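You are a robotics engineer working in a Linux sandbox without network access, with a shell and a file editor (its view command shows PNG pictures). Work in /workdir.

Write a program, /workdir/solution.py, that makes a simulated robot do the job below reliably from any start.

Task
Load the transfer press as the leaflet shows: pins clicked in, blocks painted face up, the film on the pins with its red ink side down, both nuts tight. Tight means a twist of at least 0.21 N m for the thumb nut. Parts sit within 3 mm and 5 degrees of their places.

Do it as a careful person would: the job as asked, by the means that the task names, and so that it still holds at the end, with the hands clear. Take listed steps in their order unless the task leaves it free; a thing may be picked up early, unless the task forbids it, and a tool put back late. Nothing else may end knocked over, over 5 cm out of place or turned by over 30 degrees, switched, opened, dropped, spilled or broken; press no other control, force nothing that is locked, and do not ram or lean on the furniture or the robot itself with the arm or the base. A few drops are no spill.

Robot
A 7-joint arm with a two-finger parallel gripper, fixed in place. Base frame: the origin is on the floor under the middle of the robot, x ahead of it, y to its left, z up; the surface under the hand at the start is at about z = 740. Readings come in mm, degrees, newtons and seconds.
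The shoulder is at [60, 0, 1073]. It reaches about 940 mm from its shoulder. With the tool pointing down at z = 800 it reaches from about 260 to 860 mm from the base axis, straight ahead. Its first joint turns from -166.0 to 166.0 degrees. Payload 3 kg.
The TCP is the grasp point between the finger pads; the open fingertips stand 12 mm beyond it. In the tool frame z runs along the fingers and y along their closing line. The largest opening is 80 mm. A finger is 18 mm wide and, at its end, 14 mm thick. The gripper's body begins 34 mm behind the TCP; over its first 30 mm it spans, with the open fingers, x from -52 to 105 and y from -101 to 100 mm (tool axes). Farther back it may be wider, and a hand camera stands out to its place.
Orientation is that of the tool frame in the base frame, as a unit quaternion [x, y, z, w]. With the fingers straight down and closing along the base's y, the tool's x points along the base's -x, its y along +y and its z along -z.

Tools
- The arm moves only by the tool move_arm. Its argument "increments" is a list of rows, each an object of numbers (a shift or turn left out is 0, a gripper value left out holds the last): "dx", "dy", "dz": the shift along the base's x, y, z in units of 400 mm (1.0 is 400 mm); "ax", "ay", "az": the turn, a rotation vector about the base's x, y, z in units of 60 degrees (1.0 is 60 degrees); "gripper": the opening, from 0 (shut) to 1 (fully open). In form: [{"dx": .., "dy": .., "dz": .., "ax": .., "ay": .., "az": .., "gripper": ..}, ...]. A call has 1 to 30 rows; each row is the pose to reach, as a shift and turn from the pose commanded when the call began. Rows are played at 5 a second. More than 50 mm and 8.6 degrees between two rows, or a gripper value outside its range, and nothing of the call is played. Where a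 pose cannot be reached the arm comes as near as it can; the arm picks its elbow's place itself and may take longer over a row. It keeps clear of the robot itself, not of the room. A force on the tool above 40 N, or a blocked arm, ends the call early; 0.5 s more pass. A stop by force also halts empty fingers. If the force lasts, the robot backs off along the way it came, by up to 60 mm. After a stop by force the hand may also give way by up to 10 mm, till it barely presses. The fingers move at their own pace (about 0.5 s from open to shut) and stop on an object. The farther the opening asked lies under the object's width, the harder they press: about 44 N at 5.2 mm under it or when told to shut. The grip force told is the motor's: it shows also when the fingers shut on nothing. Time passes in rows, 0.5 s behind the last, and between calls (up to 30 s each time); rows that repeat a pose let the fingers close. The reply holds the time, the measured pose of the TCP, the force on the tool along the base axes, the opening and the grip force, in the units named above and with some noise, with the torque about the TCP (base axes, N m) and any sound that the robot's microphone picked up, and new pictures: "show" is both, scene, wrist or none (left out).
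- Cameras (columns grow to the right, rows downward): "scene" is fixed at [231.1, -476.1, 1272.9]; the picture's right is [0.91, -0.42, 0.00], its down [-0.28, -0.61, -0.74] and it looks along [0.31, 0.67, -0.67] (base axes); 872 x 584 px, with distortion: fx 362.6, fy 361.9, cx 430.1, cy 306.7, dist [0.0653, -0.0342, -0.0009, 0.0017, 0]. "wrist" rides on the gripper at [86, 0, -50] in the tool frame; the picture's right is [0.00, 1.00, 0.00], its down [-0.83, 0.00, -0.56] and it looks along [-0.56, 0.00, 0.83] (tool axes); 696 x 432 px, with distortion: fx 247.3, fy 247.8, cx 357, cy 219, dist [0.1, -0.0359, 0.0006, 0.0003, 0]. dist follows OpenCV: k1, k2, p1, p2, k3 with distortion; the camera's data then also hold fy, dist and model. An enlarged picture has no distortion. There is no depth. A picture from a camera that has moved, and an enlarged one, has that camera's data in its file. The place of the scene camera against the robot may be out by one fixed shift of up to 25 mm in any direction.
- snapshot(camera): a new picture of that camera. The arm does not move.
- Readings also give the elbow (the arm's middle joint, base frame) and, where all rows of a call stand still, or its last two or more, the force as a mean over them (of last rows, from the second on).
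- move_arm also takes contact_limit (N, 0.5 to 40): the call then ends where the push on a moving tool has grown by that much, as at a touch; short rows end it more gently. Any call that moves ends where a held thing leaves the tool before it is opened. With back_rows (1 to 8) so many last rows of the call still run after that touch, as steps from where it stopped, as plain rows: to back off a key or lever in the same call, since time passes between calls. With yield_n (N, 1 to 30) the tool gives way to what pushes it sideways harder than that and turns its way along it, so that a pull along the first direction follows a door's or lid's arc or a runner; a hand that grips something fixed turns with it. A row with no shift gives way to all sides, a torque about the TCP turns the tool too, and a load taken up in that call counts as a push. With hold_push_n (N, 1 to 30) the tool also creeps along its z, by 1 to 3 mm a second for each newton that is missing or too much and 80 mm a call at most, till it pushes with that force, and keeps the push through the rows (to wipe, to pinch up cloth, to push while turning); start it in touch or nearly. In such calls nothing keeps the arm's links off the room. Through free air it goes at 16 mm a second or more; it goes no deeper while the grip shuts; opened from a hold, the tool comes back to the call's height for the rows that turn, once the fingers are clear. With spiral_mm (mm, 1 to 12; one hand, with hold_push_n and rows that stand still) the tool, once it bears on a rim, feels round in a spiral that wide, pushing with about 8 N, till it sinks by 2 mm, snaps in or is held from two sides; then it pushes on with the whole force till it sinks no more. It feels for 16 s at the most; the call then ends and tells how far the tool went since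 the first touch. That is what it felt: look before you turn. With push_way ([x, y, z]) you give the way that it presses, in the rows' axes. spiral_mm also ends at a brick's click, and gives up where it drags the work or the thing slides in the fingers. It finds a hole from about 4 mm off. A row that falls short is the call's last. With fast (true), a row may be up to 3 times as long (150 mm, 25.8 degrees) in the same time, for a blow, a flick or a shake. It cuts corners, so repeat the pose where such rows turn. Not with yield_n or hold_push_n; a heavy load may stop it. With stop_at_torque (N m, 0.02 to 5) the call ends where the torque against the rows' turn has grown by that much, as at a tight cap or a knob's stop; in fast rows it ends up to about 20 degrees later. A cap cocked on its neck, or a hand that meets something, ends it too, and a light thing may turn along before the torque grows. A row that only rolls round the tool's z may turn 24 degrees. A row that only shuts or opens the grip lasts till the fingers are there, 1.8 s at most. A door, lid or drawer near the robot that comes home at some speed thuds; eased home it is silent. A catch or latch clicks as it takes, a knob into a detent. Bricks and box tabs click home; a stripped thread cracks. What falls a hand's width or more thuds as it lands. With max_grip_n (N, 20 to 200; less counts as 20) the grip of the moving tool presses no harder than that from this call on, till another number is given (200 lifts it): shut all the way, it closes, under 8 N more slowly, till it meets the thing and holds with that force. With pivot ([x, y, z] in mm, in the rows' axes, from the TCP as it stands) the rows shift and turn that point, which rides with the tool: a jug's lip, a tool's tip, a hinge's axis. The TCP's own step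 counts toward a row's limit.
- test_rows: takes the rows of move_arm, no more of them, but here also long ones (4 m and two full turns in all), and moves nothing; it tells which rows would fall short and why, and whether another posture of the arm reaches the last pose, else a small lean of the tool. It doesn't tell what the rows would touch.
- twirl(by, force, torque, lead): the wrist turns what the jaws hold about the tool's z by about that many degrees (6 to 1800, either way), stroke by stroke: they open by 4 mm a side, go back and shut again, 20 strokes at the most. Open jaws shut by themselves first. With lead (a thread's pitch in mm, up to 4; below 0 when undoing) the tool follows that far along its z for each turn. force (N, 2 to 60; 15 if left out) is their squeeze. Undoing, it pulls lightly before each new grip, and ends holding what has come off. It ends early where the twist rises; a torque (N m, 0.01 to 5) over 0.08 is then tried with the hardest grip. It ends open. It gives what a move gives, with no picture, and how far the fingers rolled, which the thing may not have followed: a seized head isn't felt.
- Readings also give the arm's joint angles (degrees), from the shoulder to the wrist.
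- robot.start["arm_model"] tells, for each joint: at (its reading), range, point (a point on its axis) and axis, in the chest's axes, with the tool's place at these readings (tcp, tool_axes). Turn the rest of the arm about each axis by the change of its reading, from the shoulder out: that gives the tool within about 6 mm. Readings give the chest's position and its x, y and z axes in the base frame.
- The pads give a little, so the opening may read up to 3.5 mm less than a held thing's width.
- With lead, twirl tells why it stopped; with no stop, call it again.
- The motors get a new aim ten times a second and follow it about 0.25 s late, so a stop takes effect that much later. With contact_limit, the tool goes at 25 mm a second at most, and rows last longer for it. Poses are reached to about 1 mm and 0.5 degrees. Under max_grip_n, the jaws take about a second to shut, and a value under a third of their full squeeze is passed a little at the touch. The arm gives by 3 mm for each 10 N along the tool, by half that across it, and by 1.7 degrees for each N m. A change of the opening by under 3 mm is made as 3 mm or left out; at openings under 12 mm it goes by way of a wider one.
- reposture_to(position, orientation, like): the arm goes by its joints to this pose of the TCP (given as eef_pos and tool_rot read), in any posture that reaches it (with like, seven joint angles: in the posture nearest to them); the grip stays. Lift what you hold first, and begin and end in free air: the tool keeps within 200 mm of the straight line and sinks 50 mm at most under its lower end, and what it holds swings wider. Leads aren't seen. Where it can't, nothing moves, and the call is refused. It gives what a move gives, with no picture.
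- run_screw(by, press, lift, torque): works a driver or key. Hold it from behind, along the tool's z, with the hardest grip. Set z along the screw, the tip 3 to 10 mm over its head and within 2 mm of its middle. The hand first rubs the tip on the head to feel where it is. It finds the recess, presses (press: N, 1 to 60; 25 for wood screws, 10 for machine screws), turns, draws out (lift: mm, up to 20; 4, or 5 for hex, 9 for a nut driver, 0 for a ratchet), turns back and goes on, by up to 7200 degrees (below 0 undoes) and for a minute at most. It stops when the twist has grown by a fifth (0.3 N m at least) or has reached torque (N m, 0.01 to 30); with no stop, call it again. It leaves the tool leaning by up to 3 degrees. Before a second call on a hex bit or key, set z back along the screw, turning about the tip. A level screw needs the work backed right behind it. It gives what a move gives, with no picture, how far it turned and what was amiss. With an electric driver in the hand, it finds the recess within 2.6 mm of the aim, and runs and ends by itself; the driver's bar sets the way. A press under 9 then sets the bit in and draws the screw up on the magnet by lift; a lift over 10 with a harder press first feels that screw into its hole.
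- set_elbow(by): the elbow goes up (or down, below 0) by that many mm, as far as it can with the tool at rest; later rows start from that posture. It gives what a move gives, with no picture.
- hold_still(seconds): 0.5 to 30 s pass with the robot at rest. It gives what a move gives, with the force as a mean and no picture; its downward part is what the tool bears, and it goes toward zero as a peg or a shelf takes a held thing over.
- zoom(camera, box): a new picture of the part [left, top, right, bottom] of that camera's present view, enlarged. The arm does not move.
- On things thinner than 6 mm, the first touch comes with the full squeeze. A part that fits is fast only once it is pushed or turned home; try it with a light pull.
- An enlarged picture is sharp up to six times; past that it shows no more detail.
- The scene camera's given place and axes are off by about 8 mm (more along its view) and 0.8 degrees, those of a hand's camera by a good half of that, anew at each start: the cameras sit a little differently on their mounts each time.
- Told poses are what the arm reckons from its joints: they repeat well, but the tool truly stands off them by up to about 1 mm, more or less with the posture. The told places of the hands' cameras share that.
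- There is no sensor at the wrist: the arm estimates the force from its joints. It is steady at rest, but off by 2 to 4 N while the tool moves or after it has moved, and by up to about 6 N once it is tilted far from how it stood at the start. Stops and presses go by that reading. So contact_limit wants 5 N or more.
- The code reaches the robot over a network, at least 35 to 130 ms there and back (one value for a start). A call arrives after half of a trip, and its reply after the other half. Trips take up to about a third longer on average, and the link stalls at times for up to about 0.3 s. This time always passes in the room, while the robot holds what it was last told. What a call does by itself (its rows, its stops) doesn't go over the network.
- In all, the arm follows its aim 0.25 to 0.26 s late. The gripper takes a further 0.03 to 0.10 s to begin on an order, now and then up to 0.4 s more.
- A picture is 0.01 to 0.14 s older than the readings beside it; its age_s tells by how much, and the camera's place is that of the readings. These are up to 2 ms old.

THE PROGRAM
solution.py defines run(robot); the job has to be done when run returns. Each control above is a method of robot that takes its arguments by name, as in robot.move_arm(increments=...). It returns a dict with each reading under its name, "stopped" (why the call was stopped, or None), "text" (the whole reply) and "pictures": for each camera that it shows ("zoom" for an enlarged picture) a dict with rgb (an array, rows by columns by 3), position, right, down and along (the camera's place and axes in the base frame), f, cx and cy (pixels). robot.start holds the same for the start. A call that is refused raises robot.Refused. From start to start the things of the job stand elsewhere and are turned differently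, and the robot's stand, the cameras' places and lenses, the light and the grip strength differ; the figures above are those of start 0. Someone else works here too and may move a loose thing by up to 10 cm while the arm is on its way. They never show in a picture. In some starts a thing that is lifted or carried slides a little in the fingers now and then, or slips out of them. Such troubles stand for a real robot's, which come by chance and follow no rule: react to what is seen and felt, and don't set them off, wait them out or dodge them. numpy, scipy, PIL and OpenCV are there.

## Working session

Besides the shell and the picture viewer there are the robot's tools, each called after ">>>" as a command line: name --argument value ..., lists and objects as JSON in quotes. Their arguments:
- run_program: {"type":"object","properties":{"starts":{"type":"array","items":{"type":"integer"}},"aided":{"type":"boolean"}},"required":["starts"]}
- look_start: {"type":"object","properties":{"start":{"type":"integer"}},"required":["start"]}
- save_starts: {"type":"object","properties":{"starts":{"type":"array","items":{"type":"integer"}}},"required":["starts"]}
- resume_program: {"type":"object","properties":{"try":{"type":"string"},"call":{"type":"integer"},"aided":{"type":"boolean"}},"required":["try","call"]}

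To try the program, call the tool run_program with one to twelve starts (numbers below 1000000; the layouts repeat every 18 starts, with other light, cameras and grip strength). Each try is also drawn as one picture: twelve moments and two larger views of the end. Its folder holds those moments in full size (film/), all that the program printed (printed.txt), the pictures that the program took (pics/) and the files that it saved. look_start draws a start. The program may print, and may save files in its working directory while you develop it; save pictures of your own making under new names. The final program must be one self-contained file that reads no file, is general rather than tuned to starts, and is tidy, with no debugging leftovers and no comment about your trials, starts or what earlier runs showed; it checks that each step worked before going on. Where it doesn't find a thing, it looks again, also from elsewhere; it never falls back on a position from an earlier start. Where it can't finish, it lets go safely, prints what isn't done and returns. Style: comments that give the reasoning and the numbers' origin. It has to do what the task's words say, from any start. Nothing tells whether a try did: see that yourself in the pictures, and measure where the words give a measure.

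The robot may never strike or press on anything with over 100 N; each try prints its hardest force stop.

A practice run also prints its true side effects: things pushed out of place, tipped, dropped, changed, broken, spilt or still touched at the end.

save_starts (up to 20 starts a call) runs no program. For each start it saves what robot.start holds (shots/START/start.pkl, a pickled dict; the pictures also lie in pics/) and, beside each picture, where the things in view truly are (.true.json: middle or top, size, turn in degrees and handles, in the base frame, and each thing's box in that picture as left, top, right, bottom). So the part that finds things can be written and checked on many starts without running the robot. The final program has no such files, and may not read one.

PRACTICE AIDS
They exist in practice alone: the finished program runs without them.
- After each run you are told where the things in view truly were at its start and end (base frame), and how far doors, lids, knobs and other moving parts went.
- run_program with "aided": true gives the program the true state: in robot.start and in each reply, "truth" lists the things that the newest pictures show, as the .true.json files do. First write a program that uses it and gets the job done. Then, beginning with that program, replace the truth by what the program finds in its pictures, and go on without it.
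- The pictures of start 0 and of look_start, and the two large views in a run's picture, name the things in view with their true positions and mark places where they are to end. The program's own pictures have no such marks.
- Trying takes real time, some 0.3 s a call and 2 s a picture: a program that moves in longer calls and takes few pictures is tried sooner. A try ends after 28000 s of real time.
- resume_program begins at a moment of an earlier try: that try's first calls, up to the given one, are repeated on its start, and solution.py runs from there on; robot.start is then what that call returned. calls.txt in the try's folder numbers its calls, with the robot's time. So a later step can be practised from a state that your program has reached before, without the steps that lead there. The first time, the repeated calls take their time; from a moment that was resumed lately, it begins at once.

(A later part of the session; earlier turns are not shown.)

```bash
cd /workdir; cat src/60_cell.py src/30_models.py
```

```text
# ---------------------------------------------------------------------------------------------
# The robot at the bench: what stands where, and getting about without touching it.
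# ---------------------------------------------------------------------------------------------

def hand_down(yaw, lean=0.0, slope=0.0):
    """A tool pose whose camera looks along `yaw`. Leaning raises the camera's side; `slope` is the closing line's."""
    return turn(Z, yaw) @ turn(X, slope) @ turn(Y, lean) @ DOWN


# The arm lags and cuts corners by some mm at speed, so it crosses the bench with this much room.
ROOMY = 14
# Loose parts may have been moved since they were seen; with that room over this, the hand clears them.
CLUTTER = Solids([box((-400, 400), (-215, 254), (0, 11))])

Held = collections.namedtuple("Held", "name shape hold")      # `hold` is its pose in the tool frame


class Cell:
    def __init__(self, robot):
        self.robot, self.arm = robot, Arm(robot)
        self.press = self.bench = None       # the press is loose; the bench's frame is where it first stood
        self.things = {}                     # name: (shape, pose)
        self.held = None
        self.scene_correction = np.eye(4)

    def covers(self, without=()):
        return Solids(solid for name, (shape, at) in self.things.items() if name not in without
                      for solid in shape.solids.moved(at))

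    def obstacles(self, without=()):
        return PRESS.solids.moved(self.press) + (ROOM + WALL).moved(self.bench) + self.covers(without)

    def posture(self, tool, obstacles, joints=None):
        """Joints for a tool pose at which wrist and forearm touch nothing; or None."""
        kinematics = self.arm.kinematics
        joints = kinematics.natural(tool) if joints is None else kinematics.solve(tool, joints)
        if joints is None or (kinematics.links(joints).gaps(obstacles + kinematics.BODY).min() < 5
                              or PALM.moved(tool).gaps(kinematics.BODY).min() < 20):
            return None
        return joints

    def body(self, opening):
        """The hand with what it holds, in the tool frame."""
        held = self.held.shape.solids.moved(self.held.hold) if self.held else Solids()
        return PALM + fingers(opening) + held

    def way_out(self, tool, body, obstacles):
        """The nearest pose, straight from `tool`, above which the way up is free; or None."""
        # The hand may stay as close to things as it is, but come no closer.
        least = min(3, self.clearance([tool], body, obstacles) - 0.5)
        ways = [-tool[:3, 2]] + [turn(Z, a)[:3, 0] for a in range(0, 360, 45)]
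        for step in [np.zeros(3)] + [length * way for length in (25, 50, 90) for way in ways]:
            out = shift(*step) @ tool
            if (self.clearance([tool, out, shift(z=150) @ out], body, obstacles) > least
                    and (not step.any() or self.posture(out, obstacles) is not None)):
                return out
        return None

    def travel(self, target, opening=None):
        """Go to a pose, getting out from under things first and in under them last."""
        arm, obstacles = self.arm, self.obstacles()
        bodies = self.body(arm.width), self.body(arm.width if opening is None else opening)
        first, last = (self.way_out(t, body, obstacles) for t, body in zip((arm.tool, target), bodies))
        if last is None or self.posture(target, obstacles) is None:
            raise Trouble("a pose is out of reach")
        # The arm lets its elbow sink sideways over time, but the plans reckon with it up.
        if abs(arm.joints[2]) > 25:
            arm.note(self.robot.set_elbow(by=200))
            dbg("elbow", arm.joints)
        if first is not None and distance(first, arm.tool) > 1:
            arm.go([first], mm=10)
        body = bodies[0] + bodies[1]
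        # Close to the wall or to the robot itself the hand has no room to turn.
        detours = [], [self.hub(last)], [self.hub(arm.tool), self.hub(last)]
        if not any(self.cross([*stops, last], lift, body, opening) for stops in detours for lift in (0, 100)):
            dbg("HUB", rel(self, arm.tool), arm.joints, rel(self, target))
            arm.follow([shift(z=max(0, BENCH_Z + 260 - arm.tool[2, 3])) @ arm.tool], mm=20, opening=opening)
            self.reposture(shift(z=BENCH_Z + 300 - last[2, 3]) @ self.hub(last))
            if not any(self.cross([last], lift, body, opening) for lift in (0, 100, 200)):
                raise Trouble("there is no free way to a pose")
        if distance(last, target) > 1:
            arm.go([target], mm=10)

    def hub(self, tool):
        """A pose drawn in or out till the wrist is at an easy distance from the shoulder's axis."""
        out = (apply(tool, (0, 0, -210)) - self.arm.kinematics.points[0]) * (1, 1, 0)
        return shift(*unit(out) * np.clip(np.linalg.norm(out), 380, 480) - out) @ tool

    def route(self, stops, lift, body):
        """The way through the stops, no higher over what stands between than is safe, so that
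        nothing has far to fall; or None. It runs at least `lift` above its lower end."""
        kinematics, pace = self.arm.kinematics, 20 if self.held else 35
        way, joints = [self.arm.tool.copy()], self.arm.joints
        for start, stop in zip(way + stops, stops):
            goal = kinematics.natural(stop)
            if goal is None:
                return None
            # The hand turns as it would if all joints ran evenly, which is the way that they allow.
            count = max(steps_between(start, stop, pace, 7), int(np.abs(goal - joints).max() / 8))
            way += [pose(kinematics.forward(joints + p * (goal - joints))[0][:3, :3], between(start, stop, p)[:3, 3])
                    for p in np.arange(1, count) / count] + [stop.copy()]
            joints = goal
        terrain = PRESS.solids.moved(self.press) + (ROOM + CLUTTER).moved(self.bench) + self.covers()
        low = min(way[0][2, 3], way[-1][2, 3]) + lift
        for t in way:
            t[2, 3] = low if self.held else max(low, t[2, 3])
            while (lack := ROOMY - body.moved(t).gaps(terrain).min()) > 0:
                t[2, 3] += max(lack, 5)
        # Each height is kept for a step before and behind, and reached by a slope.
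        heights = np.array([t[2, 3] for t in way])
        for i, t in enumerate(way):
            t[2, 3] = (heights - 1.5 * pace * np.maximum(np.abs(np.arange(len(way)) - i) - 1, 0)).max()
        return way

    def cross(self, stops, lift, body, opening):
        """Up, along the route and down. Returns whether it is clear and within the arm's reach."""
        arm, obstacles, way = self.arm, self.obstacles(), self.route(stops, lift, body)
        if way is None:
            return False
        # Only the wall can be closer than ROOMY. The hand may stay as close to it as it is at either end.
        room = self.clearance(way, body, obstacles)
        if (room < min(7, *(self.clearance([t], body, obstacles) - 0.7 for t in (way[0], way[-1])))
                or not self.reaches(way + stops[-1:], obstacles)):
            return False
        dbg("cross", len(stops), lift, room, len(way), round(max(t[2, 3] for t in way) - BENCH_Z)) if self.held or len(stops) > 1 or lift or room < 10 else 0
        if distance(arm.tool, way[0]) > 1:
            arm.go(way[:1], mm=20)
        arm.go(way[1:], opening=opening, **({} if room > 10 else dict(mm=12, degrees=3)))
        if distance(stops[-1], way[-1]) > 1:
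            arm.go(stops[-1:], mm=20)
        return True

    @staticmethod
    def clearance(way, body, obstacles):
        return min(body.moved(t).gaps(obstacles).min() for t in way[:1] + cut(way, 12, 6))

    def reaches(self, way, obstacles):
        joints = self.arm.joints
        for t in cut([self.arm.tool] + way, 40, 15):
            joints = self.posture(t, obstacles, joints)
            if joints is None:
                return False
        return True

    def reposture(self, target):
        like = self.arm.kinematics.natural(target)
        try:
            self.arm.note(self.robot.reposture_to(
                position=target[:3, 3].tolist(), like=(self.arm.joints if like is None else like).tolist(),
                orientation=Rotation.from_matrix(target[:3, :3]).as_quat().tolist()))
        except self.robot.Refused as refusal:
            raise Trouble(f"the arm cannot change its posture ({refusal})")

    def lookout(self, point, away, yaw, slant=0.0, covers=Solids()):
        """A reachable pose whose camera is `away` from a point and sees it `slant` off plumb.

        The camera looks along `yaw` if it can and `covers` hide nothing, else as near to that as it can."""
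        obstacles, hand, choices = self.obstacles(), PALM + fingers(80), []
        marks = patch(shift(*point), 10)
        for back, off, more in itertools.product((0, 40, 80, 140), range(-180, 180, 20), (0, 15, 30, 45)):
            if slant + more <= 50:
                # At a lean of 34 degrees the camera looks straight down; less spares the reach.
                tool = hand_down(yaw + off, 20 - slant - more)
                eye = point + (away + back) * (turn(Z, yaw + off) @ turn(Y, -slant - more))[:3, 2]
                tool[:3, 3] = eye - tool[:3, :3] @ MOUNT[:3, 3]
                choices.append((back + abs(off) / 2 + 3 * more + 400 * covers.hide(marks, eye).mean(), tool))
        for _, tool in sorted(choices, key=lambda choice: choice[0]):
            if (self.arm.kinematics.may_reach(tool) and hand.moved(tool).gaps(obstacles).min() > 20
                    and self.posture(tool, obstacles) is not None and self.way_out(tool, hand, obstacles) is not None):
                return tool
        raise Trouble("there is no place to look from")

    def look(self, at, half, *viewpoint):
        """An enlarged picture of the patch +-half round the pose `at`."""
        self.travel(self.lookout(at[:3, 3], *viewpoint), 80)
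        view = self.arm.zoom(patch(at, *half))
        view.subject = at, half
        return view

    def scene_view(self, points):
        """An enlarged picture from the fixed camera that takes in the points."""
        lens = View(self.robot.start["pictures"]["scene"], self.scene_correction)
        self.arm.note(self.robot.hold_still(seconds=0.5))
        reply = self.robot.zoom(camera="scene", box=lens.frame_round(points))
        return View(reply["pictures"]["zoom"], self.scene_correction, (PALM + fingers(self.arm.width)).moved(self.arm.tool))

    @property
    def facing(self):
        return heading(self.bench[:3, 1])

    def find_press(self):
        arm, start = self.arm, self.robot.start["pictures"]
        self.press, score = spot_press(arm.view(start["wrist"]))
        if score < 0.7:
            self.press, score = max((self.press, score), spot_press(View(start["scene"])), key=lambda f: f[1])
        # Failing that, look round from high above everything.
        for yaw in (45, 0, 90, -45, -90):
            if score > 0.6:
                break
            arm.go([shift(z=1150 - arm.tool[2, 3]) @ arm.tool])
            self.reposture(turn(Z, yaw) @ shift(480, 0, 1150) @ DOWN)
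            self.press, score = spot_press(arm.snapshot())
        if score <= 0.6:
            raise Trouble("the press is nowhere in sight")
        self.press[2, 3] = BENCH_Z
        self.bench = self.press
        overall = self.scene_view(patch(self.press, 190, 110, BED))
        # Until the bench has been looked over, all beside the press counts as tall as the film.
        self.things["unseen"] = (Shape([box((side * 130, side * 420), (-220, 200), (0, 160)) for side in (-1, 1)]), self.press)
        views, sightings = [], []
        # Views from several sides tell the camera's seat from the press's place; those from over
        # its two ends tell its heading from a roll of the camera.
        for x, yaw, slant in ((0, 0, 0), (70, 70, 20), (70, 0, 35), (-70, 0, 0), (-70, -70, 20), (0, -140, 0)):
            self.travel(self.lookout(apply(self.press, (x, 0, BED + 15)), 270, self.facing + yaw, slant))
            view = arm.zoom(patch(self.press, 150, 75, BED + 15))
            seen, score = sight_press(view, self.press, 15 if views else 60)
            if score > 0.6:
                if not views:
                    self.press = self.bench = levelled(seen)
                views.append(view)
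                sightings.append(seen)
        if len(views) < 3:
            raise Trouble("the press could not be made out from close by")
        self.press, arm.correction = calibrate(views, *seat_from_sightings(views, sightings, self.press))
        self.bench = self.press
        # The fixed camera's told place may be out by 33 mm; the press shows by how much.
        seen, score = sight_press(overall, self.press, 45)
        if score > 0.6:
            self.scene_correction = inv(overall.told) @ self.press @ inv(seen) @ overall.told
        dbg("scene", score, untwist(inv(self.press) @ seen))
        dbg("calibrated", untwist(self.press), untwist(arm.correction), [support([v], PRESS, self.press) for v in views])
        dbg("  per view", np.array([untwist(inv(self.press @ shift(z=BED)) @ fit([v], PRESS, self.press, (1, 1, 1, .1, .1, .1), .5)[0] @ shift(z=BED))[:3] for v in views]).ravel())


# ---------------------------------------------------------------------------------------------
# The things of the job, as measured in enlarged pictures. The press frame has its origin on the
# bench under the middle of the press, x along it to the right, y towards the leaflet, z up.
# ---------------------------------------------------------------------------------------------

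BENCH_Z = 740.0
BED = 40.0                                   # top of the press
POCKET_X = {"white block": -66.0, "yellow block": 0.0, "blue block": 66.0}     # the order in the leaflet's step 3
POCKET_Y = -11.0
PIN_HOLES = [(-50.0, 44.0), (50.0, 44.0)]
STUDS = [(-119.0, -11.0), (119.0, -11.0)]
STUD_TOP = 98.5


def make_press():
    solids = [box((-135, 135), (-59, 59), (0, BED))]
    edges = [rectangle((-135, 135), (-59, 59), BED, 5)]
    for x in POCKET_X.values():
        outer_x, outer_y = (x - 26.2, x + 26.2), (POCKET_Y - 38.7, POCKET_Y + 38.7)
        # The rim's outer top edge, and the foot of the chamfer inside it.
        edges += [rectangle(outer_x, outer_y, 46.2, 4),
                  rectangle((x - 23.3, x + 23.3), (POCKET_Y - 35.9, POCKET_Y + 35.9), 44.3, 4)]
        for s in (-1, 1):
            solids += [box((x + s * 24.5, x + s * 26.2), outer_y, (BED, 46.2)),
                       box(outer_x, (POCKET_Y + s * 37, POCKET_Y + s * 38.7), (BED, 46.2))]
    edges += [ring(4.3, BED, 20, *hole) for hole in PIN_HOLES]
    edges += [ring(2.95, STUD_TOP, 16, *stud) for stud in STUDS]
    solids += [rod(3.95, (BED, STUD_TOP - 1.5), *stud) for stud in STUDS]
    return Shape(solids, edges, [rod(3.9, (46, STUD_TOP - 3), *stud) for stud in STUDS], 2.5)


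PRESS = make_press()

# The leaflet leans back at 58 degrees right behind the press; the wall is behind that.
ROOM = Solids([(shift(0, 72, 4) @ turn(X, 58) @ shift(0, 155, -20), (212, 157, 20), False),
               box((-210, 210), (72, 266), (0, 5)),
               box((-400, 1500), (-215, 254), (-40, 0))])
WALL = Solids([box((-1500, 1500), (265, 400), (-700, 1500))])

# A pin's z runs from the thick peg to the thin one; its origin is the middle of the body.
PIN = Shape([rod(7, (-9, 9)), rod(4, (-18.7, -9)), rod(3, (9, 17.7)), rod(2.75, (-20, -9)), rod(1.8, (9, 19))],
            [ring(7, -9, 32), ring(7, 9, 32), ring(2.75, -20, 14), ring(1.8, 19, 10)],
            [rod(7, (-9, 9)), rod(4, (-18, -9)), rod(3, (9, 17))], 0.8)
# The others have their origin in the middle of their height. The nut's boss is towards -z.
COLLAR = Shape([rod(12, (-5, 5))], [ring(r, z, n) for z in (-4.8, 4.8) for r, n in ((11.9, 48), (4.5, 24))],
               [rod(12, (-4, 4))])
NUT = Shape([rod(15.6, (-3.2, 8)), rod(9, (-8, -3.2))],
            [ring(15.6, 8, 56), ring(15.6, -3.2, 56), ring(9, -8, 28), ring(4.25, 8, 24), ring(4.25, -8, 24)],
            [rod(16, (-2, 6))])
BLOCK = Shape([box((-22.4, 22.4), (-34.9, 34.9), (-9, 9))], [cage((-22.4, 22.4), (-34.9, 34.9), (-8.5, 9), 2.5)])
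PLATEN = Shape([box((-134, 134), (-41, 41), (-21, -3.5)), box((-34.5, 34.5), (-10, 10), (-3.5, 21))],
               [rectangle((-134, 134), (-40.8, 40.8), -3.5, 5), cage((-34.5, 34.5), (-10, 10), (-3.5, 19), 3),
                ring(4.7, -3.5, 24, -119), ring(4.7, -3.5, 24, 119)])
BOARD = Shape([box((-80, 80), (-60, 60), (-8, 8))], [rectangle((-80, 80), (-60, 60), 8, 4)])
HOLDER = Shape([box((-106, 106), (-35, 35), (-16, -6)), box((-106, 106), (-7, 7), (-6, 16))],
               [rectangle((-106, 106), (-35, 35), -6, 4), rectangle((-106, 106), (-7, 7), 16, 4)])
# The film lies in its x-y plane with the holes towards +y and the red side towards -z.
FILM_HOLE_Y = 60.0
FILM = Shape([box((-100, 100), (-73, 73), (-1, 1))],
             [edges for z in (-1, 1) for edges in (
                 rectangle((-100.2, 100.2), (-73, 73), z, 6), rectangle((-98, 98), (-70.6, -35), z, 3),
                 rectangle((-92, 92), (-32.7, 43), z, 6))])


# ---------------------------------------------------------------------------------------------
# The hand, in the tool frame (outlined from the fixed camera), and its camera.
# ---------------------------------------------------------------------------------------------

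MOUNT = pose(np.array([[0, -0.8267, -0.5626], [1, 0, 0], [0, -0.5626, 0.8267]]), (86.2, 0, -50.7))
MOUNT[:3, :3] = Rotation.from_matrix(MOUNT[:3, :3]).as_matrix()
DOWN = pose(np.diag([-1.0, 1, -1]))          # fingers down, the camera on the side of -x
TIP = 12.8                                   # how far the fingertips stand beyond the TCP
PALM = Solids([box((-22, 22), (-103, 103), (-60, -34)), box((-30, 30), (-104, 104), (-132, -60)),
               box((-52, -30), (-18, 18), (-87, -47)),
               (MOUNT @ shift(0, 0, -13), (15, 13, 13), False), box((30, 85), (-6, 6), (-103, -68)),
               rod(46, (-215, -112)), box((-42, 42), (-92, 0), (-160, -118))])


def fingers(opening):
    """Each finger is a pad 14 mm thick and a shank that stands out to 26 mm."""
    inner = opening / 2
    return Solids(part for s in (-1, 1) for part in (
        box((-9, 9), (s * inner, s * (inner + 14)), (-10, TIP)),
        box((-10, 10), (s * (inner + 4), s * (inner + 20)), (-20, -10)),
        box((-11, 11), (s * (inner + 8), s * (inner + 27)), (-37, -20))))


def jaws(opening):
    """The room that the pads sweep as they shut."""
    return Solids([box((-9, 9), (-opening / 2, opening / 2), (-10, TIP))])
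```

```bash
cd /workdir; cat src/65_finder.py
```

```text
# ---------------------------------------------------------------------------------------------
# Looking the bench over, and finding again what has been moved or has slipped from the hand.
# ---------------------------------------------------------------------------------------------

PARTS = {"first pin": PIN, "second pin": PIN, "white block": BLOCK, "yellow block": BLOCK, "blue block": BLOCK,
         "film": FILM, "platen": PLATEN, "first collar": COLLAR, "second collar": COLLAR,
         "first nut": NUT, "second nut": NUT}
THINGS = {**PARTS, "board": BOARD, "holder": HOLDER}
# Patches that cover the bench round the press: middle, half sizes, and a heading of the camera
# that keeps the hand off the wall and the leaflet.
ZONES = [(-265, -115, 145, 110, 0), (-305, 135, 100, 130, 90), (-10, -135, 150, 90, 0),
         (230, -120, 150, 105, 0), (305, 90, 110, 170, 60)]
BENCH_MIDDLE, BENCH_HALF = (0, 20), (400, 235)
SURE, LIKELY = 0.78, 0.55                    # support of a thing seen beyond doubt, and of one seen well enough
STRIKING = 0.012                             # the least density of edges that a part in plain sight has


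class Lost(Trouble):
    """A part is not where it was seen, or no longer in the hand."""


def credible(sighting):
    """A shiny pin mirrors the bench, so that much of its outline fades."""
    return sighting.support > (0.45 if sighting.shape is PIN else LIKELY)


def corners(shape, at, margin):
    points = apply(at, shape.edges[:, :3])
    return np.vstack([points + margin * way for way in (X, -X, Y, -Y, Z, -Z)])


def floors_in(known, frame, half):
    grid = itertools.product(range(-half[0], half[0], 20), range(-half[1], half[1], 20), [0])
    return sorted({floor for point in apply(frame, list(grid)) for floor in floors_near(known, point, 0)})


class Finder(Cell):
    def __init__(self, robot):
        super().__init__(robot)
        self.placed = set()
        self.stations = {}                   # views that can be taken again, to see what is new
        self.hints = {}                      # likely poses of each lost thing; the first is where it was lost

    def overview(self, *offsets):
        views = []
        for (x, y, *half, yaw), offset in itertools.product(ZONES, offsets):
            with contextlib.suppress(Trouble):
                views.append(self.look(self.bench @ shift(x, y, 8), half, 310, self.facing + yaw + offset))
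                self.stations[x, y, offset] = views[-1]
        return views

    def survey(self):
        """Find everything on the bench; what two views of each zone leave out is sought from more sides."""
        views, tried = [], []
        for offsets in ((0, 60), (-60,), (150,)):
            views += self.overview(*offsets)
            self.find_furniture(views)
            if "unseen" not in self.things:
                self.find_blocks(views)
                self.find_small(views, tried)
            if all(name in self.things for name in PARTS):
                return
        if "unseen" in self.things:
            raise Trouble("the film is nowhere in sight")

    def note_press(self):
        """Keep views of the press and of the gap behind it, where things may come to fall."""
        self.stations["press"] = self.review()
        with contextlib.suppress(Trouble):
            self.stations["gap"] = self.look(self.press @ shift(0, 85, 10), (170, 30), 250, self.facing + 180, 0,
                                             self.obstacles())

    def loaded_press(self):
        """The press with the parts that sit in it, as one shape: they hide most of its own edges."""
        parts = [(PRESS, np.eye(4))] + [(shape, inv(self.press) @ at) for name, (shape, at) in self.things.items()
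                                        if name in self.placed]
        return Shape([solid for shape, at in parts for solid in shape.solids.moved(at)],
                     [np.c_[apply(at, edges[:, :3]), edges[:, 3:] @ at[:3, :3].T]
                      for shape, at in parts for edges in [shape.edges]], PRESS.flanks, PRESS.spacing)

    def review(self):
        """Look at the press from above, and follow it if it has shifted. Returns the picture."""
        view = self.look(self.press @ shift(0, -15, BED + 18), (150, 95), 250, self.facing)
        shape, settings = self.loaded_press(), ((2, 2, 0.3, 0, 0, 0.7), 2, self.covers(without=self.placed))
        guesses = [at for _, at in search([view], shape, [self.press @ turn(Z, a / 2) for a in range(-6, 7)], 8, 0.5)]
        seen, score = best_fit([view], shape, [self.press, *guesses], *settings)
        if score < 0.45:
            wide = self.arm.snapshot()
            guesses = [at for _, at in search([wide], shape, [self.press @ turn(Z, a) for a in range(-30, 31, 2)], 110, 1.5)]
            seen, score = best_fit([wide, view], shape, guesses, *settings)
        dbg("review", score, untwist(inv(self.press) @ seen)[[0, 1, 2, 5]])
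        # One picture is good to about half a mm.
        if score > 0.45 and np.linalg.norm(patch(seen, 135, 59) - patch(self.press, 135, 59), axis=1).max() > 0.7:
            self.follow_press(levelled(seen))
        return view

    def follow_press(self, press):
        moved, self.press = press @ inv(self.press), press
        self.things.update({name: (shape, moved @ at) for name, (shape, at) in self.things.items() if name in self.placed})

    def sight_large(self, views, shape, count=1):
        known = self.obstacles(without=["unseen"])
        tiles = [apply(self.bench, (x, y, 0)) for x in (-300, -100, 100, 300) for y in (-120, 20, 160)]
        found = []
        for sighting in find_large(views, shape, tiles, 100, known, count + 2):
            if sighting.support > LIKELY and fits_in(shape, sighting.at, known):
                found.append(sighting.at)
                known += shape.solids.moved(sighting.at)
        return found

    def find_furniture(self, views):
        for name in ("platen", "board", "holder"):
            for at in [] if name in self.things else self.sight_large(views, THINGS[name])[:1]:
                self.things[name] = (THINGS[name], at)
        if "holder" in self.things and "film" not in self.things:
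            self.find_film()

    def find_film(self):
        """Whether the film stands in the holder's slot, holes down. From above, the holder's ends are unclear."""
        holder = self.things["holder"][1]
        if holder[:3, 1] @ self.bench[:3, 1] < 0:
            holder = holder @ turn(Z, 180)
        upright = shift(z=67) @ turn(X, -90)
        known = self.obstacles(without=["unseen", "holder", "film"])
        for slant, yaw in ((45, 0), (35, 30), (35, -30)):
            self.travel(self.lookout(apply(holder, (0, 0, 60)), 270, heading(holder[:3, 1]) + yaw, slant), 80)
            view = self.arm.zoom(np.vstack([patch(holder @ upright, 135, 85), patch(holder, 135, 40)]))
            guesses = [holder @ shift(x) @ upright for x in range(-32, 33, 8)]
            film, score = best_fit([view], FILM, guesses, (5, 5, 0.5, 3, 3, 2), 5, known + HOLDER.solids.moved(holder))
            dbg("film", score, rel(self, film)); keep(view, [(FILM, film)])
            if score > LIKELY:
                guesses = [holder @ shift((inv(holder) @ film)[0, 3] + x) for x in (-6, 0, 6)]
                holder, score = best_fit([view], HOLDER, guesses, (3, 2, 0, 0, 0, 1), 3, known + FILM.solids.moved(film))
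                dbg("holder", score, rel(self, holder))
                self.things.update(film=(FILM, green_up([view], film)), holder=(HOLDER, holder))
                self.things.pop("unseen", None)
                return True
        return False

    def find_blocks(self, views):
        """The blocks are told apart by their order in blueness, in the view where glare pales each one least."""
        def blueness(at):
            top = patch(at, 14, 24, 9)
            return max((tint(view, top)[1] for view in best_views(views, top, self.obstacles(), 4)), key=abs, default=0)

        missing = [name for name in ("yellow block", "white block", "blue block") if name not in self.things]
        found = self.sight_large(views, BLOCK, len(missing))[:len(missing)] if missing else []
        dbg("tints", [blueness(at) for at in found])
        if len(found) == len(missing):
            self.things.update((name, (BLOCK, at)) for name, at in zip(missing, sorted(found, key=blueness)))

    def paint_up(self, name):
        """A block's edges are the same both ways up, so it is looked at from two sides for its paint."""
        at, known, faces = self.things[name][1], self.obstacles(without=[name]), []
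        for yaw in heading(at[:3, 2]) + np.array([0, 180]):
            view = self.look(at, (45, 45), 150, yaw, 35, near(known, at[:3, 3], 200))
            sight = side_in_sight(view, at)
            blue = tint(view, patch(at, 14, 24, 9 * np.sign(sight)))[1]
            dbg("face", sight, blue); keep(view, [(BLOCK, at)])
            # Bare wood reads -0.9 to -0.45; white and blue over -0.3, and yellow under -1.2 but in glare.
            faces.append((abs(sight) > 0.25, -1.05 - blue if name == "yellow block" else blue + 0.37, sight))
        _, paint, sight = max(faces)
        self.things[name] = (BLOCK, at if paint * sight > 0 else at @ turn(Y, 180))

    def find_small(self, views, tried):
        """Find the pins, collars and nuts that are missing. `tried` gathers the places that have had a closer look."""
        def missing():
            return {PARTS[name] for name in PARTS if name not in self.things} & set(SMALL)

        def fresh(place):
            return all(np.linalg.norm(place - other) > 12 for other in tried)

        frame = self.bench @ shift(*BENCH_MIDDLE)
        # First what is plain to see; with that masked out, what needs a closer look; then on top of other things.
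        for closer, highest in ((False, 16), (True, 16), (True, 85)):
            known, shapes, hints = self.obstacles(), missing() - (set() if closer else {PIN}), []
            floors = [floor for floor in floors_in(known, frame, BENCH_HALF) if floor <= BENCH_Z + highest]
            floors = floors if highest > 16 else {floors[0], floors[-1]}
            for density, place in lumps(views, frame, BENCH_HALF, floors, known)[:8] if shapes else ():
                seeing = best_views(views, patch(shift(*place), 15), known, 1)
                if density > STRIKING and fresh(place) and seeing:
                    hints.append((identify(seeing, place, 15, shapes, known), place))
            for seen, place in sorted(hints, key=lambda hint: -hint[0].support):
                dbg("lump", apply(inv(self.bench), place), seen.support, seen.shape and sname(seen.shape))
                if seen.support < SURE:
                    if not (closer and missing() and fresh(place)):
                        continue
                    tried.append(place)
                    seen = self.inspect(seen.at[:3, 3] if seen.support > 0.45 else place, 15, missing(), self.obstacles())[0]
                if seen.shape in missing() and credible(seen) and not clashes(*seen[1:], self.obstacles()):
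                    self.things[next(name for name in PARTS if PARTS[name] is seen.shape and name not in self.things)] = seen[1:]
                    tried.append(seen.at[:3, 3])

    def inspect(self, place, reach, shapes, known):
        """Look at a place from close by, and from more sides while it is not clear what lies there
        in one of its usual ways. Returns the Sighting and the views."""
        size = max(np.ptp(shape.edges[:, :3]) for shape in shapes) / 2 + reach + 8
        views, seen = [], Sighting(0, None, None)
        for yaw, slant in ((0, 0), (100, 25), (-100, 25)):
            try:
                views.append(self.look(shift(*place), (size, size), 100 + 1.2 * size, self.facing + yaw, slant,
                                       near(known, place, 200)))
            except Trouble:
                continue
            seen = identify(views, place, reach, shapes, known)
            dbg("inspect", len(views), seen.support, seen.shape and (sname(seen.shape), rel(self, seen.at)))
            keep(views[-1], [seen[1:]] if seen.shape else [])
            # A pin's shadow has the pin's outline; only a second view shows which of them is raised.
            if seen.support > SURE or len(views) > 1 and not 0.35 < seen.support < 0.65:
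                break
        return seen, views

    def make_out(self, name, guess, reach):
        """Whether a thing is at or near a guessed pose, however it lies. If so, its pose is noted."""
        shape, known = THINGS[name], self.obstacles(without=[name, "film" if name == "holder" else name])
        seen, views = self.inspect(guess[:3, 3], reach, {shape}, known)
        if name in PARTS and seen.support < 0.7 and len(views) > 1:
            fallen = identify_fallen(views, guess, reach, shape, known)
            dbg("fallen", fallen.support, fallen.shape and rel(self, fallen.at)); keep(views[-1], [fallen[1:]] if fallen.shape else [])
            # With all its freedom, such a fit always gains a little.
            seen = fallen if fallen.support > max(seen.support + 0.1, LIKELY) else seen
        if credible(seen):
            self.things[name] = (shape, green_up(views, seen.at) if shape is FILM else seen.at)
        return credible(seen)

    def novelties(self, key, shape):
        """Take a station's view again. Returns the places of what is new in it, as (density, place)."""
        before, known = self.stations[key], self.obstacles()
        frame, half = before.subject
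        self.travel(before.tool, 80)
        view = self.arm.zoom(patch(frame, *half))
        view.before = before
        if key in ("press", "gap"):
            found = [(density, landing(view, place, known))
                     for density, place in lumps([view], frame, half, [frame[2, 3] - 8], None, shape.radius)]
        else:
            floors = [floor for floor in floors_in(known, frame, half) if floor < BENCH_Z + BED]
            found = lumps([view], frame, half, floors, known, shape.radius)
        dbg("novel", str(key), *[(round(float(d), 3), apply(inv(self.bench), p).round().tolist()) for d, p in found[:3]])
        return found[:3]

    def leads(self, name):
        """Guesses at a lost thing's pose, the likeliest first: its hints, then what is new on the bench."""
        lost_at, *hints = self.hints.get(name, [self.bench])
        yield from hints
        faint = []
        for key in sorted(self.stations, key=lambda key: distance(self.stations[key].subject[0], lost_at)):
            with contextlib.suppress(Trouble):
                found = self.novelties(key, THINGS[name])
                yield from (shift(*place) for density, place in found if density > STRIKING)
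                faint += found
        yield from (shift(*place) for _, place in sorted(faint, key=lambda f: -f[0])[:8])

    def locate(self, name):
        """Search for a thing that is missing; in the end, look the whole bench over afresh."""
        reach, tried = np.clip(THINGS[name].radius, 15, 70), []
        if name == "film":
            self.examine("holder")
            if self.find_film():
                return
        for guess in self.leads(name):
            if all(distance(guess, other) > 0.6 * reach for other in tried):
                tried.append(guess)
                if self.make_out(name, guess, reach):
                    return
        self.survey()
        if name not in self.things:
            raise Trouble(f"the {name} is nowhere in sight")

    def examine(self, name):
        """Note a thing's pose from a fresh, close look."""
        if name in self.things:
            at = self.things[name][1]
            if not (self.find_film() if name == "film" and abs(tilt(at) - 90) < 10 else self.make_out(name, at, 12)):
                del self.things[name]
                self.hints[name] = [at]
        if name not in self.things:
            self.locate(name)
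        if THINGS[name] is BLOCK and name in self.hints:
            self.paint_up(name)

    def confirm(self, name):
        """A part's pose as seen from the hand that hovers over it."""
        shape, at = self.things[name]
        view, known = self.arm.zoom(corners(shape, at, 6)), self.obstacles(without=[name])
        guesses = [shift(x, y) @ at for x, y in ((0, 0), (1.5, 0), (-1.5, 0), (0, 1.5), (0, -1.5))]
        seen, score = best_fit([view], shape, guesses, (1.5, 1.5, 0.3, 0, 0, 2), 1.5, known)
        dbg("confirm", name, score, untwist(seen @ inv(at))[5], (seen - at)[:3, 3]); keep(view, [(shape, seen)])
        if score < 0.35:
            raise Lost(f"the {name} is no longer where it was")
        return at if shape is FILM else seen
```

```bash
cd /workdir; cat dev/main_exp.py; cat runs/036_start80/dbg.txt | cut -c1-260 | tail -60; ls runs/036_start80; cat dev/dbg.py; cat dev/main_full.py
```

```text
def run(robot):
    try: exp(robot)
    except Exception:
        import traceback; dbg(traceback.format_exc()); raise
def exp(robot):
    c=restore(Loader,robot,'/workdir/runs/035_start80/state_run_down_secondnut.pkl'); A=c.arm; R=c.robot
    def tq(n=4): return round(float(np.mean([A.note(R.hold_still(seconds=.5))['ft_torque'][2] for _ in range(n)])),2)
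    def yaw(name):
        T=[t for t in R.snapshot(camera='wrist')['truth'] if 'nut' in t['name']]; t=min(T,key=lambda t:np.linalg.norm(t['centre']-c.things[name][1][:3,3])); return t['yaw'],t['centre'][2]
    for name in NUTS[::-1]:
        grip,stroke=c.approach_nut(name); dbg('open',tq(8),yaw(name))
        for rep in range(2):
            axis=c.take_nut(name,grip,200); dbg('shut',tq(8)); n=0; slips=0; w0=[A.width]; L=[]
            while n<stroke-6 and slips<16:
                by=3 if slips or n>60 or rep else 10
                A.spin(by,axis); n+=by; t=tq(); w0.append(A.width); slips+=A.width>min(w0)+.6
                L.append('%d:%.2f/%.1f'%(n,t,A.width)+('/Y%.1f'%yaw(name)[0] if len(L)%5==0 else ''))
            dbg(' '.join(L)); dbg('end',tq(8),yaw(name)); A.grip(grip.opening); dbg('opened',tq(8),yaw(name)); A.spin(3,axis); dbg('free',tq(8)); A.spin(-n-3,axis)
            if slips>=16: break
        axis=c.take_nut(name,grip,200)
        piv=[*(axis-A.tool[:3,3])[:2].tolist(),0]
        A.note(R.move_arm(increments=[dict(az=-8*(i+1)/60) for i in range(12)],pivot=piv)); dbg('steady 40/s',tq(),yaw(name))
        A.note(R.move_arm(increments=[dict(az=-23*(i+1)/60) for i in range(5)],pivot=piv,fast=True)); dbg('fast',tq(),yaw(name))
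        A.grip(grip.opening); A.spin(-211,axis)
        r=A.note(R.twirl(by=120,force=60,torque=.4,lead=1.25)); show(c,'twirl',r); dbg(yaw(name))
        A.grip(grip.opening); A.go([shift(z=30)@A.tool],mm=8)
review 0.85 [ 0.09 -0.31 -0.02  0.1 ]
stance second nut [118.89 -10.32 102.46  23.96   0.     0.    -1.  ] 240
nut 0.93 [118.86 -10.3   96.25]
open -0.06 (-46.0, 836.0)
shut -0.11
10:-0.20/31.0/Y-58.0 20:-0.09/31.0 30:-0.03/31.0 40:-0.13/31.0 50:-0.17/31.0 60:-0.07/31.0/Y-109.0 70:-0.20/31.0 73:-0.18/31.0 76:-0.08/31.0 79:-0.02/31.0 82:-0.07/30.6/Y-131.0 85:-0.03/30.6 88:-0.07/30.6 91:-0.10/30.6 94:-0.12/30.6 97:-0.15/30.6/Y-147.0 100:-
end -0.07 (74.0, 836.0)
opened -0.11 (74.0, 836.0)
free -0.11
shut -0.12
3:-0.04/31.0/Y71.0 6:-0.10/31.0 9:-0.07/31.0 12:-0.07/31.0 15:-0.10/31.0 18:-0.14/31.0/Y56.0 21:-0.07/31.0 24:-0.07/31.0 27:-0.06/31.0 30:-0.05/31.0 33:-0.02/31.3/Y42.0 36:-0.07/31.3 39:-0.04/31.7 42:-0.08/31.7 45:-0.09/31.7 48:-0.06/31.3/Y41.0 51:-0.16/31.3 5
end 0.05 (25.0, 835.0)
opened -0.18 (25.0, 835.0)
free -0.17
steady 40/s -0.35 (24.0, 835.0)
fast -0.07 (19.0, 835.0)
  twirl t2078 tcp [119.17  -9.96 105.  ] F [-0.5  0.3  0.3] w 48.2 g 0.1 stop  | ['fingers rolled: 120.0', 'strokes: 3']
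(19.0, 835.0)
review 0.85 [ 0.37  0.39 -0.02  0.01]
stance first nut [-119.18  -11.01  102.07   47.96    0.      0.     -1.  ] 240
nut 0.94 [-118.98  -10.36   95.73]
open -0.08 (-167.0, 836.0)
shut -0.12
10:-0.19/31.7/Y-177.0 20:-0.10/31.7 30:-0.08/31.7 40:-0.05/31.7 50:-0.14/31.7 60:-0.04/31.7/Y136.0 70:-0.18/31.3 73:-0.27/31.0 76:-0.21/30.6 79:-0.19/30.6 82:-0.15/30.6/Y131.0 85:-0.22/30.6 88:-0.07/30.6 91:-0.00/30.6 94:-0.13/30.6 97:-0.01/30.6/Y117.0 100:0.0
end -0.2 (92.0, 836.0)
opened -0.18 (92.0, 836.0)
free -0.22
steady 40/s -0.03 (90.0, 836.0)
fast -0.12 (84.0, 836.0)
STOP call 1029 twirl the twist at the wrist rose to the torque asked for tcp [202.3 524.1 841.6] J [  43.   24.   30.  128.  -23.   33. -127.] F [-0.4 -1.5 -0.9]
  twirl t2432 tcp [-116.93   -9.9   101.6 ] F [-0.4 -1.5 -0.9] w 48.6 g 0.0 stop the twist at the wrist rose to the torque asked for | ['fingers rolled: 10.0', 'strokes: 2', 'stopped: the twist at the wrist rose to the torque asked for']
(84.0, 836.0)
calls.txt
dbg.txt
film
film.png
pics
printed.txt
solution.py

import pickle as _pk, time as _time
np.set_printoptions(precision=2,suppress=True,linewidth=200)
def dbg(*a):
    with open('dbg.txt','a') as f: print(file=f,*[np.round(x,2) if isinstance(x,(float,np.floating,list)) and not (isinstance(x,list) and x and isinstance(x[0],str)) else x for x in a])
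_run=run; _persist=Loader.persist; _survey=Loader.note_press
def persist(c,step,name):
    _persist(c,step,name); dbg('DONE',step.__name__,name,'real %.0f'%(_time.time()-T0)); checkpoint(c,step.__name__+'_'+name.replace(' ',''))
def survey(c):
    _survey(c)
    if not c.placed: check(c); checkpoint(c,'survey')
Loader.persist=persist; Loader.note_press=survey
def run(robot):
    global T0; T0=_time.time()
    try: _run(Counted(robot))
    except Exception:
        import traceback; dbg(traceback.format_exc()); raise
```

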